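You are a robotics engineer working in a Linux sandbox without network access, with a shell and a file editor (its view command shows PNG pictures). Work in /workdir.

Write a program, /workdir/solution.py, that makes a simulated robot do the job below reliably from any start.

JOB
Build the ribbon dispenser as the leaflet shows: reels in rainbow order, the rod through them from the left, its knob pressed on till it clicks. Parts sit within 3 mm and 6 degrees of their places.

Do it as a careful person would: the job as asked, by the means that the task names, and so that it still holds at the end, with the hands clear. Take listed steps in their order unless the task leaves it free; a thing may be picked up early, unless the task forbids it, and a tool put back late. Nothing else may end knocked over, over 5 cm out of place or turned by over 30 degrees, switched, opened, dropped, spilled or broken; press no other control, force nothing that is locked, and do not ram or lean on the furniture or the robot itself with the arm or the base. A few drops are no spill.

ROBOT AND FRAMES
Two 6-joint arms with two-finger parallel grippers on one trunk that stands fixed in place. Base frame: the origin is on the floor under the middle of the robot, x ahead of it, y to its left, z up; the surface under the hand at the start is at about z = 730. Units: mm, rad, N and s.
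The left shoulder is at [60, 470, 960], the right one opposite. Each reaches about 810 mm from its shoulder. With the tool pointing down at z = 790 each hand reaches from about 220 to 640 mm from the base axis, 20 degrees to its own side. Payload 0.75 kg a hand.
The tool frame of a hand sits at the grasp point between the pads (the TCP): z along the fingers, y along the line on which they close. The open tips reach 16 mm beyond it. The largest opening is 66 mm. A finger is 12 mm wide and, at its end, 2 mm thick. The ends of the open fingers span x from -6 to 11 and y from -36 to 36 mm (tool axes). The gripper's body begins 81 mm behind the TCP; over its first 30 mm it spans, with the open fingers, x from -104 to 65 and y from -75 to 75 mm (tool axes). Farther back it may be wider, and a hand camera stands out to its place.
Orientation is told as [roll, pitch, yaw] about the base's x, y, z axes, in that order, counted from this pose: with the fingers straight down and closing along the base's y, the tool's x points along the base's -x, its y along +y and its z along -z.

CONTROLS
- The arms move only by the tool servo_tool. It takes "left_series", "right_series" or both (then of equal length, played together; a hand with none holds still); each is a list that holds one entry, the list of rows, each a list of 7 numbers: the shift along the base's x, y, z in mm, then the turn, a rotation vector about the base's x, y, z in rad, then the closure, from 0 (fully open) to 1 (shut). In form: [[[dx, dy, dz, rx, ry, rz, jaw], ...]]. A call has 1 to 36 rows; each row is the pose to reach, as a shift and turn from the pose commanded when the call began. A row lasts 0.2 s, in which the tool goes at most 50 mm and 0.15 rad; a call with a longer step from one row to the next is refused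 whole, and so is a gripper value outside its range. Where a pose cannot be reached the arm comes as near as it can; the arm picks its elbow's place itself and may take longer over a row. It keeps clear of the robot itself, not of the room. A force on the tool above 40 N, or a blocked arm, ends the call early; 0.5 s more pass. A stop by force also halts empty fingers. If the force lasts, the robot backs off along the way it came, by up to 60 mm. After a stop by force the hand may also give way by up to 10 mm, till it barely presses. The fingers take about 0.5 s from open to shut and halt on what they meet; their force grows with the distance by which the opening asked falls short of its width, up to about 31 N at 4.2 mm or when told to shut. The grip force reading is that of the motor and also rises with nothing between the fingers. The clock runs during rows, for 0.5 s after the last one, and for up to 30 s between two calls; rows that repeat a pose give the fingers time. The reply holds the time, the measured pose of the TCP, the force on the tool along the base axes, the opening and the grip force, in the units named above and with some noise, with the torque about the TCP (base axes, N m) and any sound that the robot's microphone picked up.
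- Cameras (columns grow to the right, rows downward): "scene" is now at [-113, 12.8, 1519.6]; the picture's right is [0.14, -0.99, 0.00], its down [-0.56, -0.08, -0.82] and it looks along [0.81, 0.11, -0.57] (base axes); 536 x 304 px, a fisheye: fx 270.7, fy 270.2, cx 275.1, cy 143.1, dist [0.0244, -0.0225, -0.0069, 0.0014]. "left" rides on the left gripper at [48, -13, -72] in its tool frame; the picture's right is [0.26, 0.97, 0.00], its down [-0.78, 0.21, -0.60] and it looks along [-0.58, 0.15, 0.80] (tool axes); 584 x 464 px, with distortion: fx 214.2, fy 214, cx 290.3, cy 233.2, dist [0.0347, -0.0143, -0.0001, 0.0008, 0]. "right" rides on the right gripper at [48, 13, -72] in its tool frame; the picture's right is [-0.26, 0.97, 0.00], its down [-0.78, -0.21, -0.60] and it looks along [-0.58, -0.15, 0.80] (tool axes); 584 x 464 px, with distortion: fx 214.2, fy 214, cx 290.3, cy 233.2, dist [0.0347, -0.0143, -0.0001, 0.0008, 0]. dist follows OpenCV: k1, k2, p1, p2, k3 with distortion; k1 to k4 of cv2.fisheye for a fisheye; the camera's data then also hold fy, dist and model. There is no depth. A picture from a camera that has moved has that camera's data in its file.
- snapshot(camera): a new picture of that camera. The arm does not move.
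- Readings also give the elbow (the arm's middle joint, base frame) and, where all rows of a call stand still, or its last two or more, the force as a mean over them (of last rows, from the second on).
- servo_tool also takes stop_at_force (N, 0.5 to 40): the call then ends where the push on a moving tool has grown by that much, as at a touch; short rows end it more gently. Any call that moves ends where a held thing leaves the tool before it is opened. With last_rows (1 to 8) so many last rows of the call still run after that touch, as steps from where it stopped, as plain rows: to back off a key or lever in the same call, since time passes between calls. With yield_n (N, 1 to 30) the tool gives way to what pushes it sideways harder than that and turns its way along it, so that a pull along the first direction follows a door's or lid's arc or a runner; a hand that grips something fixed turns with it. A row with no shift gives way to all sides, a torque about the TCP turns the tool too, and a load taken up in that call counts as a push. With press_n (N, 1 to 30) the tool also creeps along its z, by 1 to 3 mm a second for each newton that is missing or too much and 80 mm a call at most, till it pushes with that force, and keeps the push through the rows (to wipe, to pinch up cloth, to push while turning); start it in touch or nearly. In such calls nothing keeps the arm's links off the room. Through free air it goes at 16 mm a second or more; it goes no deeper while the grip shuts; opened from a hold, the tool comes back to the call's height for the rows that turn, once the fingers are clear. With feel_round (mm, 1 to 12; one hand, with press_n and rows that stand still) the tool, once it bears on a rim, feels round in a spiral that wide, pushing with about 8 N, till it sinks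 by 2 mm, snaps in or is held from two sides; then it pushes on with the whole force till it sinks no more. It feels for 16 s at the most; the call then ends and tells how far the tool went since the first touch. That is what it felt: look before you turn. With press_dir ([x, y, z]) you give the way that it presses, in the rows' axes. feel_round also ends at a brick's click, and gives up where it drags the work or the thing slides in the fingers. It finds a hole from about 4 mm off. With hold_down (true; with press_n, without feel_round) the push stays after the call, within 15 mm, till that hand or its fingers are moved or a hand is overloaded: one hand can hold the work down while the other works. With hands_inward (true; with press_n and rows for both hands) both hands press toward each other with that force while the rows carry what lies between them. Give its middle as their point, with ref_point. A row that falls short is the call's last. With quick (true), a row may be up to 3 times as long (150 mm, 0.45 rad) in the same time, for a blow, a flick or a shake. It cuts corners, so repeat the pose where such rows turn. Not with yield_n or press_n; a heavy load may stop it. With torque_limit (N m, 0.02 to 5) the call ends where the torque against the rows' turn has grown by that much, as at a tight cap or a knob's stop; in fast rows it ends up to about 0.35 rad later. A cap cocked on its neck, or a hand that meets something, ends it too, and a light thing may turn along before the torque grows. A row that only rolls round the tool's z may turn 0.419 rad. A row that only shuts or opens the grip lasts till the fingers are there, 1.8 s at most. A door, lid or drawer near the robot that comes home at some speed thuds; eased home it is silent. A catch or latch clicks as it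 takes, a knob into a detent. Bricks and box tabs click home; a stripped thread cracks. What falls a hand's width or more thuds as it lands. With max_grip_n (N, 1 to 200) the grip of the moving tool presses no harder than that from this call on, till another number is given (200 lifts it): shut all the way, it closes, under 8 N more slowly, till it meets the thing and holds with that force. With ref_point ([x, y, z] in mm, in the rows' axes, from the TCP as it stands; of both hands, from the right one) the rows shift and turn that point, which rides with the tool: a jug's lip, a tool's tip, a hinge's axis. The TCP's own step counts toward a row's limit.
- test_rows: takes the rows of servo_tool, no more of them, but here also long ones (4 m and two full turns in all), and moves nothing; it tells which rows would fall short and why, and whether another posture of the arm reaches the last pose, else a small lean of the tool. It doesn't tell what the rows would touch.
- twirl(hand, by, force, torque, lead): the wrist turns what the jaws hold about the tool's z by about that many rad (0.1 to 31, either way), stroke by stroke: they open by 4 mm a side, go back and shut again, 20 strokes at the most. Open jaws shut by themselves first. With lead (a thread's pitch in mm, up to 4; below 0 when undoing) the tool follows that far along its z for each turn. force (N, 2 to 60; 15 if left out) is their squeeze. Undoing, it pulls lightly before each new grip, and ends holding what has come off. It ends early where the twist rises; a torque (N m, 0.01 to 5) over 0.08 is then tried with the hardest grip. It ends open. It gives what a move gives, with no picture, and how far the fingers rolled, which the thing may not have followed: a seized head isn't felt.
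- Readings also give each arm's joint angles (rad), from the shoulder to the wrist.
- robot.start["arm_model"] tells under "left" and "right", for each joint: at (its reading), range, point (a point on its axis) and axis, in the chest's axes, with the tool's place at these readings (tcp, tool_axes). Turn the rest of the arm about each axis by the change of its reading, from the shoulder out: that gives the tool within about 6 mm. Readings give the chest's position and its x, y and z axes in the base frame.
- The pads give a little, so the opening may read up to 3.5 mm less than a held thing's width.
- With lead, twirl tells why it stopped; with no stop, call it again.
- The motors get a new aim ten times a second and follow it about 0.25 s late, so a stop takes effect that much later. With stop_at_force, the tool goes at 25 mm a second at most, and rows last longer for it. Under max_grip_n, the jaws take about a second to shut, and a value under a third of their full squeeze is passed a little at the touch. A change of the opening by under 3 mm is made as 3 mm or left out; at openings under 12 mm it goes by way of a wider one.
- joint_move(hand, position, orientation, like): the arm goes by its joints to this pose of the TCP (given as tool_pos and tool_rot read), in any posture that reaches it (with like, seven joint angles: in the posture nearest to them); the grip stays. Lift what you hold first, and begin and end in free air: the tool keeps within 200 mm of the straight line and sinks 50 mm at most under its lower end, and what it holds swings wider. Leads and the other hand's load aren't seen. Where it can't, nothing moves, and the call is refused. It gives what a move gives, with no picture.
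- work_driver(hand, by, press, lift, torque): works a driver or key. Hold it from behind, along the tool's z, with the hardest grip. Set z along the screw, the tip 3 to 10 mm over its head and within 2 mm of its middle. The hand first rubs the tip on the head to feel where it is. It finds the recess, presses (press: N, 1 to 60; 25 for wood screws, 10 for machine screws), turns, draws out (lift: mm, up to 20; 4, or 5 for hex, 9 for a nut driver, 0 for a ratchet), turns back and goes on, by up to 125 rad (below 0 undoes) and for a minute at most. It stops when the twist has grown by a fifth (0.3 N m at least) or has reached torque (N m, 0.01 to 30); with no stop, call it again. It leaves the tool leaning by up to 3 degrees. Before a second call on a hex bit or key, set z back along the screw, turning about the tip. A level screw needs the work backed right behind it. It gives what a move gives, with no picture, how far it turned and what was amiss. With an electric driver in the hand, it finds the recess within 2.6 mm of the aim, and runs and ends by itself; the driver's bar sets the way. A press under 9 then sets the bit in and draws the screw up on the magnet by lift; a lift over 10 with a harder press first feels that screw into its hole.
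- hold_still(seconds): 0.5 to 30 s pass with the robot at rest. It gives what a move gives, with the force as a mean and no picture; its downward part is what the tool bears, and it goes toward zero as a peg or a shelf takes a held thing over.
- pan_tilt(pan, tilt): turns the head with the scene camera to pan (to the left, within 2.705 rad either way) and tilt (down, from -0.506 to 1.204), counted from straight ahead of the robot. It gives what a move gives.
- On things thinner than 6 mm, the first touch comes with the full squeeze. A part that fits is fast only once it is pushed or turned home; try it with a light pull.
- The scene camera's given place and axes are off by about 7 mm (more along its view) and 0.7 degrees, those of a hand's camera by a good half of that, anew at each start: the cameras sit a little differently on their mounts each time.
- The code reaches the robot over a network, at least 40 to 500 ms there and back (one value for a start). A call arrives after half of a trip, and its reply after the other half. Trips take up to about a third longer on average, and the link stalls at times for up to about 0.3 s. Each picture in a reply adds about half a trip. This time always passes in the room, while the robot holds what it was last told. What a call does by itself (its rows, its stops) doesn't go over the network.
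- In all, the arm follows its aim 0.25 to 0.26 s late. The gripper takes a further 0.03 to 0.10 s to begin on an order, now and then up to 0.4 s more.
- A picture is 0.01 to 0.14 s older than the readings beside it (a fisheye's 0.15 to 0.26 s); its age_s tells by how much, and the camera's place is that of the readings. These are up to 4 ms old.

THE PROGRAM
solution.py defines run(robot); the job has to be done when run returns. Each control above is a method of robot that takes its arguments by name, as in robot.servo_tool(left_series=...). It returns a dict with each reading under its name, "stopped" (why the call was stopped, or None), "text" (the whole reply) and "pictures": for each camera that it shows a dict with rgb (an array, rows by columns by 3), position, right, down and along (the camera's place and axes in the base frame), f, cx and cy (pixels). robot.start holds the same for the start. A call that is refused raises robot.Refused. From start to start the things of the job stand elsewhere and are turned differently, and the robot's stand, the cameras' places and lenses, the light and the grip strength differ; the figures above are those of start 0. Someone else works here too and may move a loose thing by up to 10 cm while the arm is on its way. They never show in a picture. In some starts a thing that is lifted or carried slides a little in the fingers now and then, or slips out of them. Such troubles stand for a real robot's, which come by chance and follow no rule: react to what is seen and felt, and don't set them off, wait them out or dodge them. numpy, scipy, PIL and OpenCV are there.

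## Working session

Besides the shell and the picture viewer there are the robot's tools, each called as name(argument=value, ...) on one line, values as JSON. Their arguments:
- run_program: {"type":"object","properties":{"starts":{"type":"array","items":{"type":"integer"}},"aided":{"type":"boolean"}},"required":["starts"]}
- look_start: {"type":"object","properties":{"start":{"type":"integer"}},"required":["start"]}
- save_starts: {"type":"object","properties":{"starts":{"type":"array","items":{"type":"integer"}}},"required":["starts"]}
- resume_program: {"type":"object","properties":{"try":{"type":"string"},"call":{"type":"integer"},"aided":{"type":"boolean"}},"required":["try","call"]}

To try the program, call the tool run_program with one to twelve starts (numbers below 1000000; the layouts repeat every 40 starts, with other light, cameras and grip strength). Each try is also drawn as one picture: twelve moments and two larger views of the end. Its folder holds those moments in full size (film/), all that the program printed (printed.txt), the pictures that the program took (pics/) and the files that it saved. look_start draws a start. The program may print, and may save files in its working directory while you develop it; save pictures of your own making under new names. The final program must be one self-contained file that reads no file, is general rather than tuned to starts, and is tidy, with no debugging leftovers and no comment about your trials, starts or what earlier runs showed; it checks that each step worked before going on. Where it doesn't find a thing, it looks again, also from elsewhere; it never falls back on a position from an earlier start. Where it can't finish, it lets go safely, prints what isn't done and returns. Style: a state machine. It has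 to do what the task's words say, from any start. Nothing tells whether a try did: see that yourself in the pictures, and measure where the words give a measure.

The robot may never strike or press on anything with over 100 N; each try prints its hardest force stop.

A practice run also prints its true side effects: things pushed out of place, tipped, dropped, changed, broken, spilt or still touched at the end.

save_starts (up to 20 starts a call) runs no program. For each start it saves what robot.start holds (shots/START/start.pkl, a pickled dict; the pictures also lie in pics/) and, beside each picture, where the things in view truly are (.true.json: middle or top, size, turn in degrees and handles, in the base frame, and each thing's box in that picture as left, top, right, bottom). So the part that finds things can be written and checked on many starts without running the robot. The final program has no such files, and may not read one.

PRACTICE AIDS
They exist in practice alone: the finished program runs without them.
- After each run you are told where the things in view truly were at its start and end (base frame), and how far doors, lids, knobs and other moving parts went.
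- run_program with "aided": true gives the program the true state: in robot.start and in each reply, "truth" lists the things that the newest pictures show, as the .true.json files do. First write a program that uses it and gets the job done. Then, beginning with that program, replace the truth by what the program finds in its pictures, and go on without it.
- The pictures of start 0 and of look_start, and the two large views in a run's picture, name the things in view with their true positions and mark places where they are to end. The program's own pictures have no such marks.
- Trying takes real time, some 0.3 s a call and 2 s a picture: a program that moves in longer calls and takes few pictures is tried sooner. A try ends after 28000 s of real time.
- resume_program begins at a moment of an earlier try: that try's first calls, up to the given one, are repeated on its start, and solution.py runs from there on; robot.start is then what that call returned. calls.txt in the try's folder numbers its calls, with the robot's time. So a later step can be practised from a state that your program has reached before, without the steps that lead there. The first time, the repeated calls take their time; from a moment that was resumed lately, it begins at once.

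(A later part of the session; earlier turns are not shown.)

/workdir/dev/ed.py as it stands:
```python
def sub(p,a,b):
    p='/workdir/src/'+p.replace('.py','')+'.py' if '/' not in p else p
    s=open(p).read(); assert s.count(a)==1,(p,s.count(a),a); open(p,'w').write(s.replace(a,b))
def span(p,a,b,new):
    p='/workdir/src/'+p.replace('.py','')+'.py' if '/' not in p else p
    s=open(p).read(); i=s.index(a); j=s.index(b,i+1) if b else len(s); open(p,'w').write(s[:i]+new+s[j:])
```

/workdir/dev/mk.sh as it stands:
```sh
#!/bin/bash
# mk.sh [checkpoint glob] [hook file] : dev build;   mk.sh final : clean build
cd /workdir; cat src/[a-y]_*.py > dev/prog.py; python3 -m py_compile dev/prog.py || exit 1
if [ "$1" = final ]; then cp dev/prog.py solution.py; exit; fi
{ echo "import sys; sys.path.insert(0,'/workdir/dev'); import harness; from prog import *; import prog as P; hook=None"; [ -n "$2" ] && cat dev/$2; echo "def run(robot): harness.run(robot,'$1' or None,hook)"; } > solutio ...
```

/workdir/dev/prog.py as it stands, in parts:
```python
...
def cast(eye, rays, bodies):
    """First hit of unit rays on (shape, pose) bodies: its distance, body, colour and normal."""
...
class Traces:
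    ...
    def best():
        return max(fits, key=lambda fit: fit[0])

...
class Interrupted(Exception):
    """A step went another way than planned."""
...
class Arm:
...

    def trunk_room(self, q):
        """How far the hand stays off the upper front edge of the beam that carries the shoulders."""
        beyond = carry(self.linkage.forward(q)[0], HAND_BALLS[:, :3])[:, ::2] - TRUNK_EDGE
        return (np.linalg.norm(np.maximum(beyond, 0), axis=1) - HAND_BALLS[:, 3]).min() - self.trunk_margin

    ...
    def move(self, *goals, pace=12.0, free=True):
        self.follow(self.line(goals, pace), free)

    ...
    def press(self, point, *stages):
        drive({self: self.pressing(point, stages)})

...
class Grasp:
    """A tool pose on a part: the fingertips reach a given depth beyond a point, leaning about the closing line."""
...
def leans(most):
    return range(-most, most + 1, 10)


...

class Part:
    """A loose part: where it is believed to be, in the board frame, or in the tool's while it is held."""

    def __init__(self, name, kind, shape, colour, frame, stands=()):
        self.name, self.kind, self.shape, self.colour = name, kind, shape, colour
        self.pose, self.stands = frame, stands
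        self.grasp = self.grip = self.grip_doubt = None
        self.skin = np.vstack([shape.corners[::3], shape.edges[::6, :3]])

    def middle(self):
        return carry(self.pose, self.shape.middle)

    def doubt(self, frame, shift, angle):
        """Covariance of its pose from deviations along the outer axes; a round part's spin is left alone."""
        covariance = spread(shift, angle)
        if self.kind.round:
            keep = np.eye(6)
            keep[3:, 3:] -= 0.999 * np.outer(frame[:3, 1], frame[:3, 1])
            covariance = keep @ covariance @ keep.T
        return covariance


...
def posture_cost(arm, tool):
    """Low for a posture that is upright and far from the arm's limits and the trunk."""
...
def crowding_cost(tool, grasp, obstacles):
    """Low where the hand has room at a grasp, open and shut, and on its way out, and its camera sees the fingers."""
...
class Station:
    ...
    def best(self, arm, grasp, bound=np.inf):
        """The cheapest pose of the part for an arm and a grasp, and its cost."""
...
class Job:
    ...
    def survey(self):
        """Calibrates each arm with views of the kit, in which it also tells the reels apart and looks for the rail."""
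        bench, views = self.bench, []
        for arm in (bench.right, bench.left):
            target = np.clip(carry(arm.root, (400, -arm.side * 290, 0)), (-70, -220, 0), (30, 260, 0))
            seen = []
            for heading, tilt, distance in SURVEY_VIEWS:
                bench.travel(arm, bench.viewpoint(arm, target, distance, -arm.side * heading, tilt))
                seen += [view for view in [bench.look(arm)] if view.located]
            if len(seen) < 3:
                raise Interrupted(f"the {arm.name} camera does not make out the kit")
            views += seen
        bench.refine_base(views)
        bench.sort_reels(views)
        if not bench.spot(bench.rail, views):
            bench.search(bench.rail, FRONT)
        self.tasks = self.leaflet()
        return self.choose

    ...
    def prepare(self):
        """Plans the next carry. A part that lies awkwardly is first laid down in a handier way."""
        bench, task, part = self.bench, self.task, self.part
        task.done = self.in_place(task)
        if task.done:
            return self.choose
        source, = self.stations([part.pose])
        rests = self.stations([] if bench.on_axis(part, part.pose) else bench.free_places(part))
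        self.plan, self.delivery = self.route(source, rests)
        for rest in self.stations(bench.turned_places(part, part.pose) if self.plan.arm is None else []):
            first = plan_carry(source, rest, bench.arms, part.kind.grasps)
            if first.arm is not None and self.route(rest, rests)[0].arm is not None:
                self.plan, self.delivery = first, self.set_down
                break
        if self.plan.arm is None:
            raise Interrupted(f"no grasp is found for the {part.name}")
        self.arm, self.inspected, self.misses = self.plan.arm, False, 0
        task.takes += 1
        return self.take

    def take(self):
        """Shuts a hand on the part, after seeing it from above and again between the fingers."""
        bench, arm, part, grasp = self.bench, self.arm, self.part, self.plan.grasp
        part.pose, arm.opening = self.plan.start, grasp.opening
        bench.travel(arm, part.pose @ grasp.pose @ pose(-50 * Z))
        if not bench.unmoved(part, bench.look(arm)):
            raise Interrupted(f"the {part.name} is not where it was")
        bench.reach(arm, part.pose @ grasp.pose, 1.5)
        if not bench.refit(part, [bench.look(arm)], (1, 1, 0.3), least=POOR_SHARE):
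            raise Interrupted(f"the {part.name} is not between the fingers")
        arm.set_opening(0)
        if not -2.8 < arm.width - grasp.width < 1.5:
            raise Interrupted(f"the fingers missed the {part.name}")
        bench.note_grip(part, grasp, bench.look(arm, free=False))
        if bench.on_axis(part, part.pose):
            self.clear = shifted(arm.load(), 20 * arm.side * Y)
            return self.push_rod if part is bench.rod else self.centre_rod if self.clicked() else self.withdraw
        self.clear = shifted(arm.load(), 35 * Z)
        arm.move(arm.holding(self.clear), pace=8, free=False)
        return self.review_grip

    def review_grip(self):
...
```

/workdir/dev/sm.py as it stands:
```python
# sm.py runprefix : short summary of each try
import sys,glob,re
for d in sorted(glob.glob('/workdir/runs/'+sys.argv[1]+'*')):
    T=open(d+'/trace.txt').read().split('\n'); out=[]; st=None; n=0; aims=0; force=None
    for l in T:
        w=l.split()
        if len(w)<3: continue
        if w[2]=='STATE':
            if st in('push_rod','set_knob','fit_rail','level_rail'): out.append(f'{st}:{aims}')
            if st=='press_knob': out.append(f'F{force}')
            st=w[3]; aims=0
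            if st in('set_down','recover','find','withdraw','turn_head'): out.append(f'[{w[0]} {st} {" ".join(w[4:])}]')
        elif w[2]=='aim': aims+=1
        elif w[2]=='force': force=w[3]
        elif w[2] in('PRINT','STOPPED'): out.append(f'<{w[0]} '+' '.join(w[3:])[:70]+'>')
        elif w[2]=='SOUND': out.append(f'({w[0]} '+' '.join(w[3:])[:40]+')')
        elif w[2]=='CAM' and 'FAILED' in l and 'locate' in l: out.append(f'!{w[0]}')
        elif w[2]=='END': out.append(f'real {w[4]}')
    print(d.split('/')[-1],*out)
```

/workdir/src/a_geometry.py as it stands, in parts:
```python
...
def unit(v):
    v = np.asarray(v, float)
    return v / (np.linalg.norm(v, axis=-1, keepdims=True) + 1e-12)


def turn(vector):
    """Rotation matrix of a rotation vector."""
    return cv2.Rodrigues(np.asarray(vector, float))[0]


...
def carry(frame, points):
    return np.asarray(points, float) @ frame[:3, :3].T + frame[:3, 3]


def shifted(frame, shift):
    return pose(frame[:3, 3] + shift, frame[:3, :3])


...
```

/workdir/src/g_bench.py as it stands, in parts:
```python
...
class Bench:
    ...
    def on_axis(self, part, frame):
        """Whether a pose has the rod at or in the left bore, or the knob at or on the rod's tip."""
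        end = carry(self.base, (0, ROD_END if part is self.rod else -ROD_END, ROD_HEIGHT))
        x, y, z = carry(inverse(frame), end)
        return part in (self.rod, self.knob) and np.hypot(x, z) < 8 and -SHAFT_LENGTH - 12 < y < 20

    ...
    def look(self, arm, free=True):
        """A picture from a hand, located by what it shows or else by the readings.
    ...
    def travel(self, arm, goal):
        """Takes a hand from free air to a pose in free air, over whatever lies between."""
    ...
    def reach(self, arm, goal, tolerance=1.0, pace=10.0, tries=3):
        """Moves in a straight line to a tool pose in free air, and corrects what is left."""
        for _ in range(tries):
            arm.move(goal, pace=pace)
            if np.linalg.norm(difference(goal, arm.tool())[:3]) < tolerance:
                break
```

```bash
cd /workdir/dev; cat > u.py <<'EOF'
from ed import *
sub('f_parts','''

class Part:''','''DRAGGING_POSES = [Grasp((0, 0, 0), turn(yaw * Z) @ Y, lean, 0, 0, 0)
                  for yaw in np.radians(leans(180)[::2]) for lean in leans(50)]


class Part:''')
sub('h_job','''        if self.plan.arm is None:
            raise Interrupted(f"no grasp is found for the {part.name}")
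        self.arm, self.inspected, self.misses = self.plan.arm, False, 0
        task.takes += 1
        return self.take
''','''        if self.plan.arm is None:
            return self.drag
        self.arm, self.inspected, self.misses = self.plan.arm, False, 0
        task.takes += 1
        return self.take

    def drag(self):
        """Sets shut fingertips on a part that no hand can grasp, and draws it toward where that arm works best."""
        bench, part, options = self.bench, self.part, []
        top, obstacles = part.top(), bench.obstacles(part)
        for arm, touch in itertools.product(bench.arms, DRAGGING_POSES):
            tools = [shifted(touch.pose, top + way * unit((arm.handy_spot() - top) * [1, 1, 0])) for way in (0, 45)]
            cost = sum(posture_cost(arm, tool) for tool in tools)
            if cost < np.inf:
                options.append((cost + sum(crowding_cost(tool, touch, obstacles) for tool in tools), arm, tools))
        cost, arm, tools = min(options, key=lambda option: option[0], default=(np.inf, None, None))
        if cost == np.inf or bench.on_axis(part, part.pose):
            raise Interrupted(f"no hand gets at the {part.name}")
        self.arm, self.inspected, arm.opening = arm, False, 0
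        bench.travel(arm, shifted(tools[0], 30 * Z))
        bench.look(arm)
        bench.reach(arm, shifted(tools[0], 6 * Z), 1.5)
        arm.press(top, (tools[0], -5 * Z, 4), (tools[1], -5 * Z, 15))
        arm.move(shifted(tools[1], 40 * Z), pace=8, free=False)
        self.task.setbacks += 1
        return self.choose
''')
sub('h_job','np.clip(carry(arm.root, (400, -arm.side * 290, 0)), ','np.clip(arm.handy_spot(), ')
sub('e_arm','''    def trunk_room(''','''    def handy_spot(self):
        """A point over the table that the hand reaches with ease."""
        return carry(self.root, (400, -self.side * 290, 0))

    def trunk_room(''')
sub('f_parts','''    def doubt(self, frame''','''    def top(self):
        """The point of its surface right over its middle."""
        above = self.middle() + 200 * Z
        return above - cast(above, -Z[None], [(self.shape, self.pose)])[0] * Z

    def doubt(self, frame''')
EOF
PYTHONPATH=. python3 u.py; ls ../runs/045_start2/ck | grep prepare; python3 sm.py 045_start2 | cut -c1-1500 | head -1; python3 sm.py 045_start20 | cut -c1-600
```

```text
032_prepare.pkl
060_prepare.pkl
078_prepare.pkl
096_prepare.pkl
114_prepare.pkl
132_prepare.pkl
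150_prepare.pkl
153_prepare.pkl
177_prepare.pkl
187_prepare.pkl
197_prepare.pkl
207_prepare.pkl
217_prepare.pkl
227_prepare.pkl
045_start2 [40 set_down cheek] <41 TEST DROP of cheek in row 4> <41 TEST DROP of cheek in row 4> [41 recover cheek] [44 find cheek] <60 no grasp is found for the cheek> [60 recover cheek] [63 find cheek] <78 no grasp is found for the cheek> [78 recover cheek] [81 find cheek] <96 no grasp is found for the cheek> [96 recover cheek] [99 find cheek] <114 no grasp is found for the cheek> [114 recover cheek] [117 find cheek] <132 no grasp is found for the cheek> [132 recover cheek] [135 find cheek] <150 no grasp is found for the cheek> [150 recover cheek] <153 GIVE UP cheek> [163 set_down cheek] <164 TEST DROP of cheek in row 15> <164 TEST DROP of cheek in row 15> [164 recover cheek] [167 find cheek] <177 no grasp is found for the cheek> [177 recover cheek] [178 find cheek] <187 no grasp is found for the cheek> [187 recover cheek] [188 find cheek] <197 no grasp is found for the cheek> [197 recover cheek] [198 find cheek] <207 no grasp is found for the cheek> [207 recover cheek] [208 find cheek] <217 no grasp is found for the cheek> [217 recover cheek] [218 find cheek] <227 no grasp is found for the cheek> [227 recover cheek] <228 GIVE UP cheek> <239 not done: the whole dispenser> real 817
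045_start20 !20 [38 set_down cheek] <39 TEST DROP of cheek in row 7> <39 TEST DROP of cheek in row 7> [39 recover cheek] [42 find cheek] [70 set_down cheek] [81 find cheek] [101 set_down cheek] [111 find cheek] <155 TEST DROP of cheek in row 11> <155 TEST DROP of cheek in row 11> [155 recover cheek] [158 find cheek] <165 no grasp is found for the cheek> [165 recover cheek] [166 find cheek] <170 no grasp is found for the cheek> [170 recover cheek] [171 find cheek] <175 no grasp is found for the cheek> [175 recover cheek] [176 find cheek] <180 no grasp is found for the cheek> [180 recover cheek]
```

```bash
cd /workdir/dev; cat > h71.py <<'EOF'
def hook(job,state):
    job.tasks=[t for t in job.tasks if t.part is job.part]; job.task=job.tasks[0]; job.task.done=False; job.task.setbacks=1; job.most=6
EOF
./mk.sh '045_start2/ck/177_prepare.pkl' h71.py
```

```text
(no output)
```

resume_program(try="045_start2", call=177)

```text
start 2: the program ran to its end; ended at 1122 s after 140 calls; force stops 0; side effects: rd cheek0 is still touched; picture: runs/046_start2/film.png
truly, at the start (base frame, mm): end cheek middle [575.0, 160.0, 777.0], turned -90.0 degrees; end cheek middle [575.0, 80.0, 777.0], turned -90.0 degrees; red satin reel middle [575.0, -390.0, 763.0], turned 8.0 degrees; orange satin reel middle [475.0, -450.0, 763.0], turned 10.0 degrees; yellow satin reel middle [475.0, -330.0, 763.0], turned 14.0 degrees; green satin reel middle [575.0, -330.0, 763.0], turned 10.0 degrees; blue satin reel middle [475.0, -390.0, 763.0], turned 11.0 degrees; purple satin reel middle [575.0, -450.0, 763.0], turned 7.0 degrees; reel rod middle [404.0, 117.0, 753.0], turned 0.0 degrees; tie rail middle [365.0, -150.0, 741.0], turned -92.0 degrees; rod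 knob middle [371.0, -390.0, 747.0], turned 180.0 degrees; ribbon project board middle [470.0, -130.0, 741.0], turned -90.0 degrees; dispenser base middle [500.0, -150.0, 752.0], turned -90.0 degrees; folded yellow t-shirt middle [505.0, -655.0, 761.0], turned -89.0 degrees; folded yellow t-shirt middle [515.0, -651.0, 740.0], turned -91.0 degrees
truly, at the end (base frame, mm): end cheek middle [167.0, 61.0, 78.0], turned 57.0 degrees; end cheek middle [549.0, 13.0, 741.0], turned 152.0 degrees; red satin reel middle [575.0, -390.0, 763.0], turned 4.0 degrees; orange satin reel middle [475.0, -450.0, 763.0], turned 3.0 degrees; yellow satin reel middle [475.0, -330.0, 763.0], turned 5.0 degrees; green satin reel middle [575.0, -330.0, 763.0], turned 5.0 degrees; blue satin reel middle [475.0, -390.0, 763.0], turned 4.0 degrees; purple satin reel middle [575.0, -450.0, 763.0], turned 3.0 degrees; reel rod middle [406.0, 117.0, 753.0], turned -180.0 degrees; tie rail middle [359.0, -206.0, 741.0], turned -92.0 degrees; rod knob middle [371.0, -390.0, 747.0], turned 180.0 degrees; folded yellow t-shirt middle [505.0, -655.0, 761.0], turned -89.0 degrees; folded yellow t-shirt middle [515.0, -651.0, 740.0], turned -91.0 degrees; dispenser base middle [500.0, -150.0, 752.0], turned -90.0 degrees; ribbon project board middle [470.0, -130.0, 741.0], turned -90.0 degrees
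no hand gets at the cheek
no hand gets at the cheek
no hand gets at the cheek
no hand gets at the cheek
not done: cheek
```

```bash
cd /workdir/dev; grep -v " fit \|colour\| cam \| plan " ../runs/046_start2/trace.txt | cut -c1-140 | head -75
```

```text
177    0 STATE prepare cheek
177    0 STATE drag cheek
178  600   move l 8 at [-218.2  171.2   95.7] err [-0.4 -0.1 -0.7  0.1  0.3 -0.3] F [-2  5  0]
180  604   move l 4 at [-218.   170.7   72.7] err [-0.1 -0.6  0.3  0.1  0.3 -0.3] F [ 1 -1  1]
181  608   press l err [-1.1  1.4  1.9 -0.  -0.1  0.2] want [-0. -0. -5.] F [ 1 -2  0]
182  611   move l 7 at [-184.3  199.9  106. ] err [-1.1 -0.2 -0.3 -0.   0.1 -0.1] F [ 1  0 -3]
182  611 STATE choose cheek
182  611 STATE find cheek
183  614   move l 15 at [-278.1  152.5  111. ] err [-2.1 -1.  -1.1 -0.2  0.1 -0.2] F [-2  4  1]
184  614 spot cheek True 1 [-224.1  171.3   26.8] [ 0. -1.  0.]
185  619   move l 6 at [-266.7  159.2   84.8] err [ 0.  -0.5  0.8 -0.1  0.2  0.3] F [ 3 -6 -2]
187  624   move l 18 at [-225.   127.1   83.7] err [-0.7 -0.  -0.4 -0.1 -0.2 -0.2] F [0 0 2]
190  634   move l 31 at [-246.4  209.7   83.8] err [ 0.3  0.5 -0.3  0.1 -0.1 -0.3] F [1 0 2]
191  634 spot cheek True 4 [-221.   172.3   21.2] [ 0. -1.  0.]
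191  634 STATE prepare cheek
191  634 STATE drag cheek
192  645   move l 8 at [-220.5  171.1   94. ] err [-0.7  1.1 -0.2  0.   0.2 -0.2] F [-2  5  0]
194  648   move l 4 at [-220.   169.9   71.8] err [-0.3 -0.1  1.6  0.1  0.2 -0.1] F [ 1 -1  2]
195  649   move l 1 at [-219.8  171.1   68.9] err [-0.1  1.  -1.3  0.  -0.1  0. ] F [ 1 -2 -2]
196  650   move l 1 at [-220.1  170.2   69. ] err [-0.4  0.1 -1.3 -0.1  0.1  0.1] F [-1  2 -1]
197  655 SOUND ['heard: thud']
197  655   press l err [-0.8  0.8 -0.7  0.   0.3  0.3] want [-0. -0. -5.] F [ 2 -3  0]
198  657   move l 8 at [-184.9  200.3  102. ] err [ 0.2  1.5 -2.2  0.  -0.  -0.1] F [ 1 -1 -3]
198  657 STATE choose cheek
198  657 STATE find cheek
199  661   move l 15 at [-278.   151.9  111.4] err [-0.1 -0.3 -0.7  0.  -0.1  0.1] F [-2  4  0]
200  661 spot cheek True 1 [-146.3   50.2   20.5] [0.7 0.  0.7]
202  674   move l 47 at [-171.   556.4  256.7] err [ 1.1  0.1  0.4 -0.1  0.1  0. ] F [ 4 -1  1]
205  683   move r 36 at [-187.9   61.8   77.4] err [ 0.4  0.1 -0.3 -0.1  0.   0.2] F [-2 -2  1]
207  688   move r 17 at [-168.3   13.1   78.3] err [ 0.2  0.3  0.6  0.3 -0.3  0. ] F [1 0 1]
210  698   move r 32 at [-147.2   95.4   78.4] err [-0.7  1.6  0.7  0.1  0.1  0.5] F [0 0 2]
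211  698 spot cheek False 4 False False
212  711   move r 24 at [-259.5  126.3  113.8] err [ 0.3 -0.6  1.8 -0.2 -0.2 -0. ] F [ 1  2 -1]
213  711 spot cheek True 1 [-151.    40.5   32.5] [-0.7 -0.  -0.7]
214  718   move r 20 at [-192.    53.3   89.2] err [ 1.   1.3 -0.6  0.2 -0.2  0.2] F [ 3  5 -2]
216  723   move r 19 at [-172.4    3.4   89.9] err [ 0.8  0.4  0.2 -0.1 -0.   0.1] F [0 1 2]
219  733   move r 32 at [-151.2   84.9   89.9] err [-0.1  0.8  0.2  0.  -0.1  0.1] F [-1 -1  1]
220  733 spot cheek False 4 False False
222  749   move r 48 at [-169.8 -263.5  254.3] err [-0.7 -0.8  0.3 -0.1  0.  -0.1] F [4 1 0]
223  756   move l 34 at [-259.8  217.8  111.6] err [ 0.5 -0.2 -0.5 -0.1 -0.2  0.1] F [-2  4  1]
224  756 spot cheek True 1 [-130.1   44.1    7.1] [0.7 0.  0.7]
226  767   move l 38 at [-171.5  555.9  256.3] err [ 0.6 -0.3  0.1 -0.1  0.1 -0.1] F [2 0 0]
228  776   move r 37 at [-172.7   55.2   63.6] err [-0.6 -0.4 -0.7  0.1 -0.1  0.2] F [1 0 1]
230  782   move r 19 at [-151.5    6.5   66. ] err [ 0.9 -0.2  1.6  0.   0.  -0. ] F [0 0 1]
233  792   move r 32 at [-130.2   89.1   64.3] err [ 0.1  1.4 -0.   0.3 -0.1  0.2] F [0 1 2]
234  792 spot cheek False 4 False False
236  809   move r 50 at [-170.1 -262.7  253.7] err [-1.   0.1 -0.3 -0.2  0.  -0.1] F [3 0 0]
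238  818   move l 38 at [-172.3  209.5  109.2] err [ 0.1 -0.5  0.1 -0.2 -0.1  0.2] F [-4  4  0]
239  818 spot cheek True 1 [-144.1   16.1   41.6] [ 1. -0. -0.]
241  830   move l 41 at [-172.5  556.6  256.8] err [-0.5  0.3  0.6 -0.  -0.1  0.3] F [ 4 -1  1]
242  838   move r 32 at [-186.    27.1   98.4] err [ 0.1 -0.5 -0.5  0.1  0.  -0.2] F [-2 -3  0]
244  843   move r 18 at [-165.1  -21.    99.1] err [1.2 0.3 0.2 0.  0.  0. ] F [0 0 2]
247  852   move r 30 at [-145.2   59.2   97.4] err [-0.9 -0.5 -1.4 -0.1  0.1  0.2] F [1 1 2]
248  852 spot cheek False 4 False False
249  862   move r 18 at [-171.1  109.2  108.2] err [ 0.8 -0.6 -0.8 -0.2 -0.   0. ] F [-2 -4  0]
250  862 spot cheek True 1 [-126.3 -102.     4.9] [-0.  0.  1.]
251  869   move r 25 at [-168.7  -90.3   62.1] err [-0.3  0.3 -0.1  0.3  0.1  0.4] F [ 3  2 -2]
253  874   move r 14 at [-147.7 -140.    61.7] err [ 0.9 -0.5 -0.5  0.  -0.1 -0.1] F [ 3  2 -2]
256  883   move r 27 at [-126.3  -58.5   61.9] err [ 0.2 -0.  -0.2 -0.1 -0.1 -0.2] F [-3 -2  1]
257  883 spot cheek False 4 False False
259  897   move r 38 at [-170.2 -262.7  253.5] err [-1.5  0.2 -0.3 -0.2  0.2 -0. ] F [ 3  0 -1]
260  903   move l 25 at [-171.5  349.5  108.3] err [ 0.9 -0.5 -0.8 -0.  -0.1  0. ] F [0 1 0]
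261  903 spot cheek True 1 [ 82.4 209.7   4.4] [ 0.6 -0.1  0.8]
262  911   move l 27 at [-12.  193.   55.3] err [-1.2  0.3  0.4  0.1 -0.   0.2] F [-2  3  1]
265  923   move l 53 at [-172.2  556.6  256.5] err [-0.1  0.4  0.5  0.3 -0.3 -0.1] F [ 3 -1  1]
267  934   move r 47 at [29.1 97.8 72.5] err [ 0.7  0.4  0.  -0.1  0.  -0.2] F [-5 -4  0]
270  945   move r 49 at [-168.8 -262.   254. ] err [-0.1  0.9  0.3  0.  -0.  -0. ] F [3 0 0]
272  956   move l 44 at [ 40.9 295.7  53.7] err [-0.2  0.8 -1.1  0.1  0.1 -0. ] F [-5  3  2]
273  956 spot cheek False 4 False False
275  971   move l 45 at [-172.8  557.1  255.7] err [-0.6  0.8 -0.3 -0.1  0.2 -0.3] F [ 4 -1  1]
276  977   move r 26 at [-171.7  -31.9  108.1] err [ 0.2 -1.7 -1.  -0.4 -0.1  0.1] F [-2 -2  0]
277  977 spot cheek True 1 [-43.4  -1.5  27.7] [ 1. -0.  0.]
278  982   move r 10 at [-87.    7.7  84.3] err [-1.5 -2.3 -0.7 -0.2  0.4 -0.3] F [-3 -2  1]
280  987   move r 16 at [-65.6 -40.7  84.4] err [ 0.1 -1.8 -0.6  0.1  0.1  0.1] F [0 0 1]
283  997   move r 31 at [-43.   42.7  86.2] err [ 0.6  0.6  1.2  0.3 -0.3 -0.1] F [ 1 -1  2]
```

View /workdir/runs/046_start2/film.png

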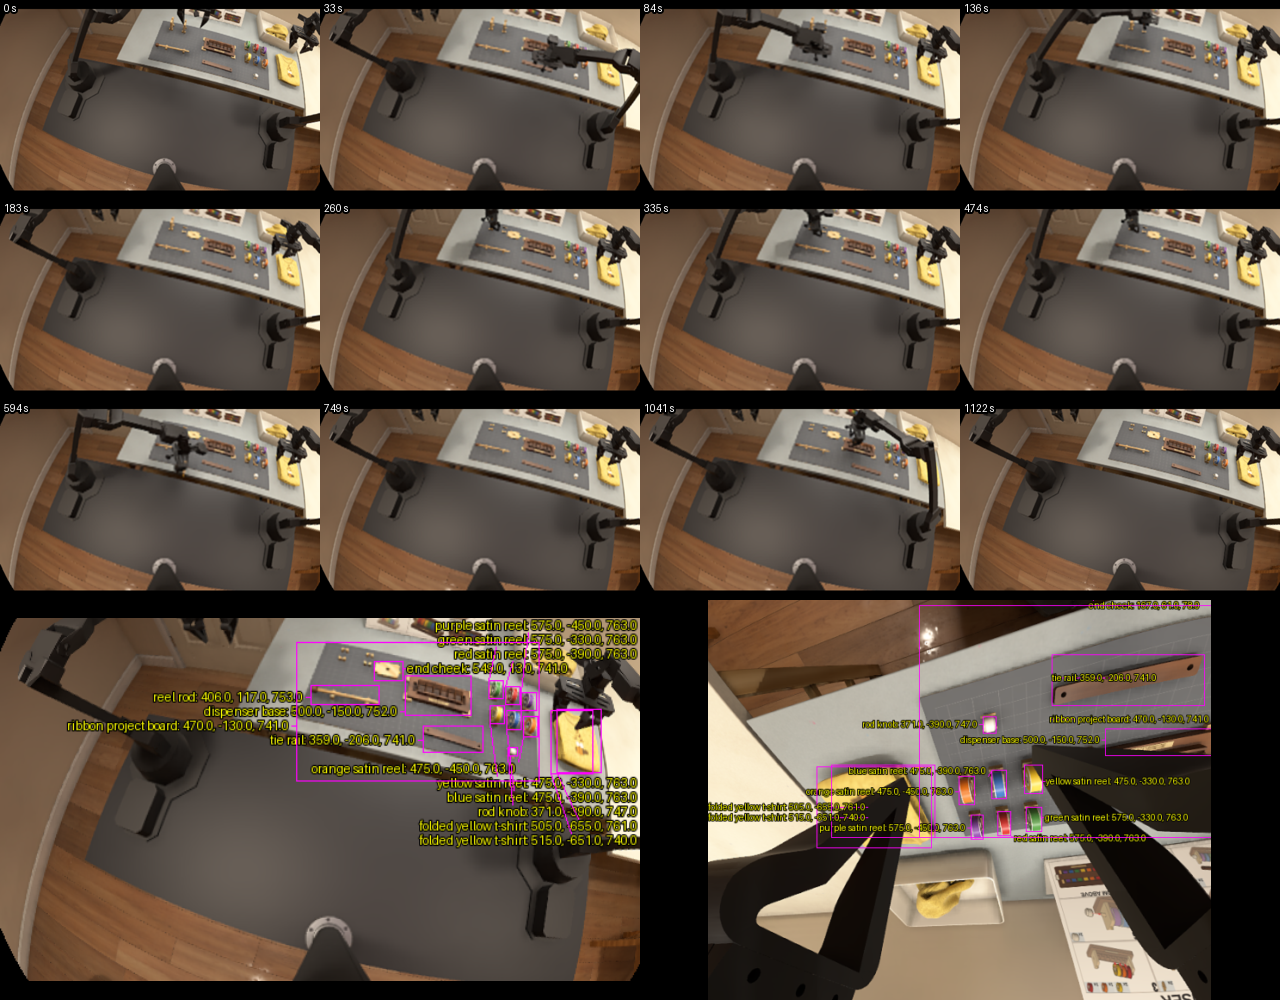

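```bash
cd /workdir; ls; ls runs | tail -20; wc -l src/*; cat dev/mk.sh; du -sh runs
```

```text
dev
pics
runs
shots
solution.py
src
src_029
src_034
src_035
src_042
src_043
start0
v
042_start6
043_start1
043_start10
043_start15
043_start2
043_start20
043_start24
043_start4
043_start5
044_start12
044_start17
044_start26
044_start7
045_start1
045_start18
045_start2
045_start20
045_start27
045_start4
046_start2
   105 src/a_geometry.py
   185 src/b_model.py
   295 src/c_vision.py
   213 src/d_search.py
   347 src/e_arm.py
   248 src/f_parts.py
   300 src/g_bench.py
   567 src/h_job.py
  2260 total
#!/bin/bash
# mk.sh [checkpoint glob] [hook file] : dev build;   mk.sh final : clean build
cd /workdir; cat src/[a-y]_*.py > dev/prog.py; python3 -m py_compile dev/prog.py || exit 1
if [ "$1" = final ]; then cp dev/prog.py solution.py; exit; fi
{ echo "import sys; sys.path.insert(0,'/workdir/dev'); import harness; from prog import *; import prog as P; hook=None"; [ -n "$2" ] && cat dev/$2; echo "def run(robot): harness.run(robot,'$1' or None,hook)"; } > solution.py
1.9G	runs
```

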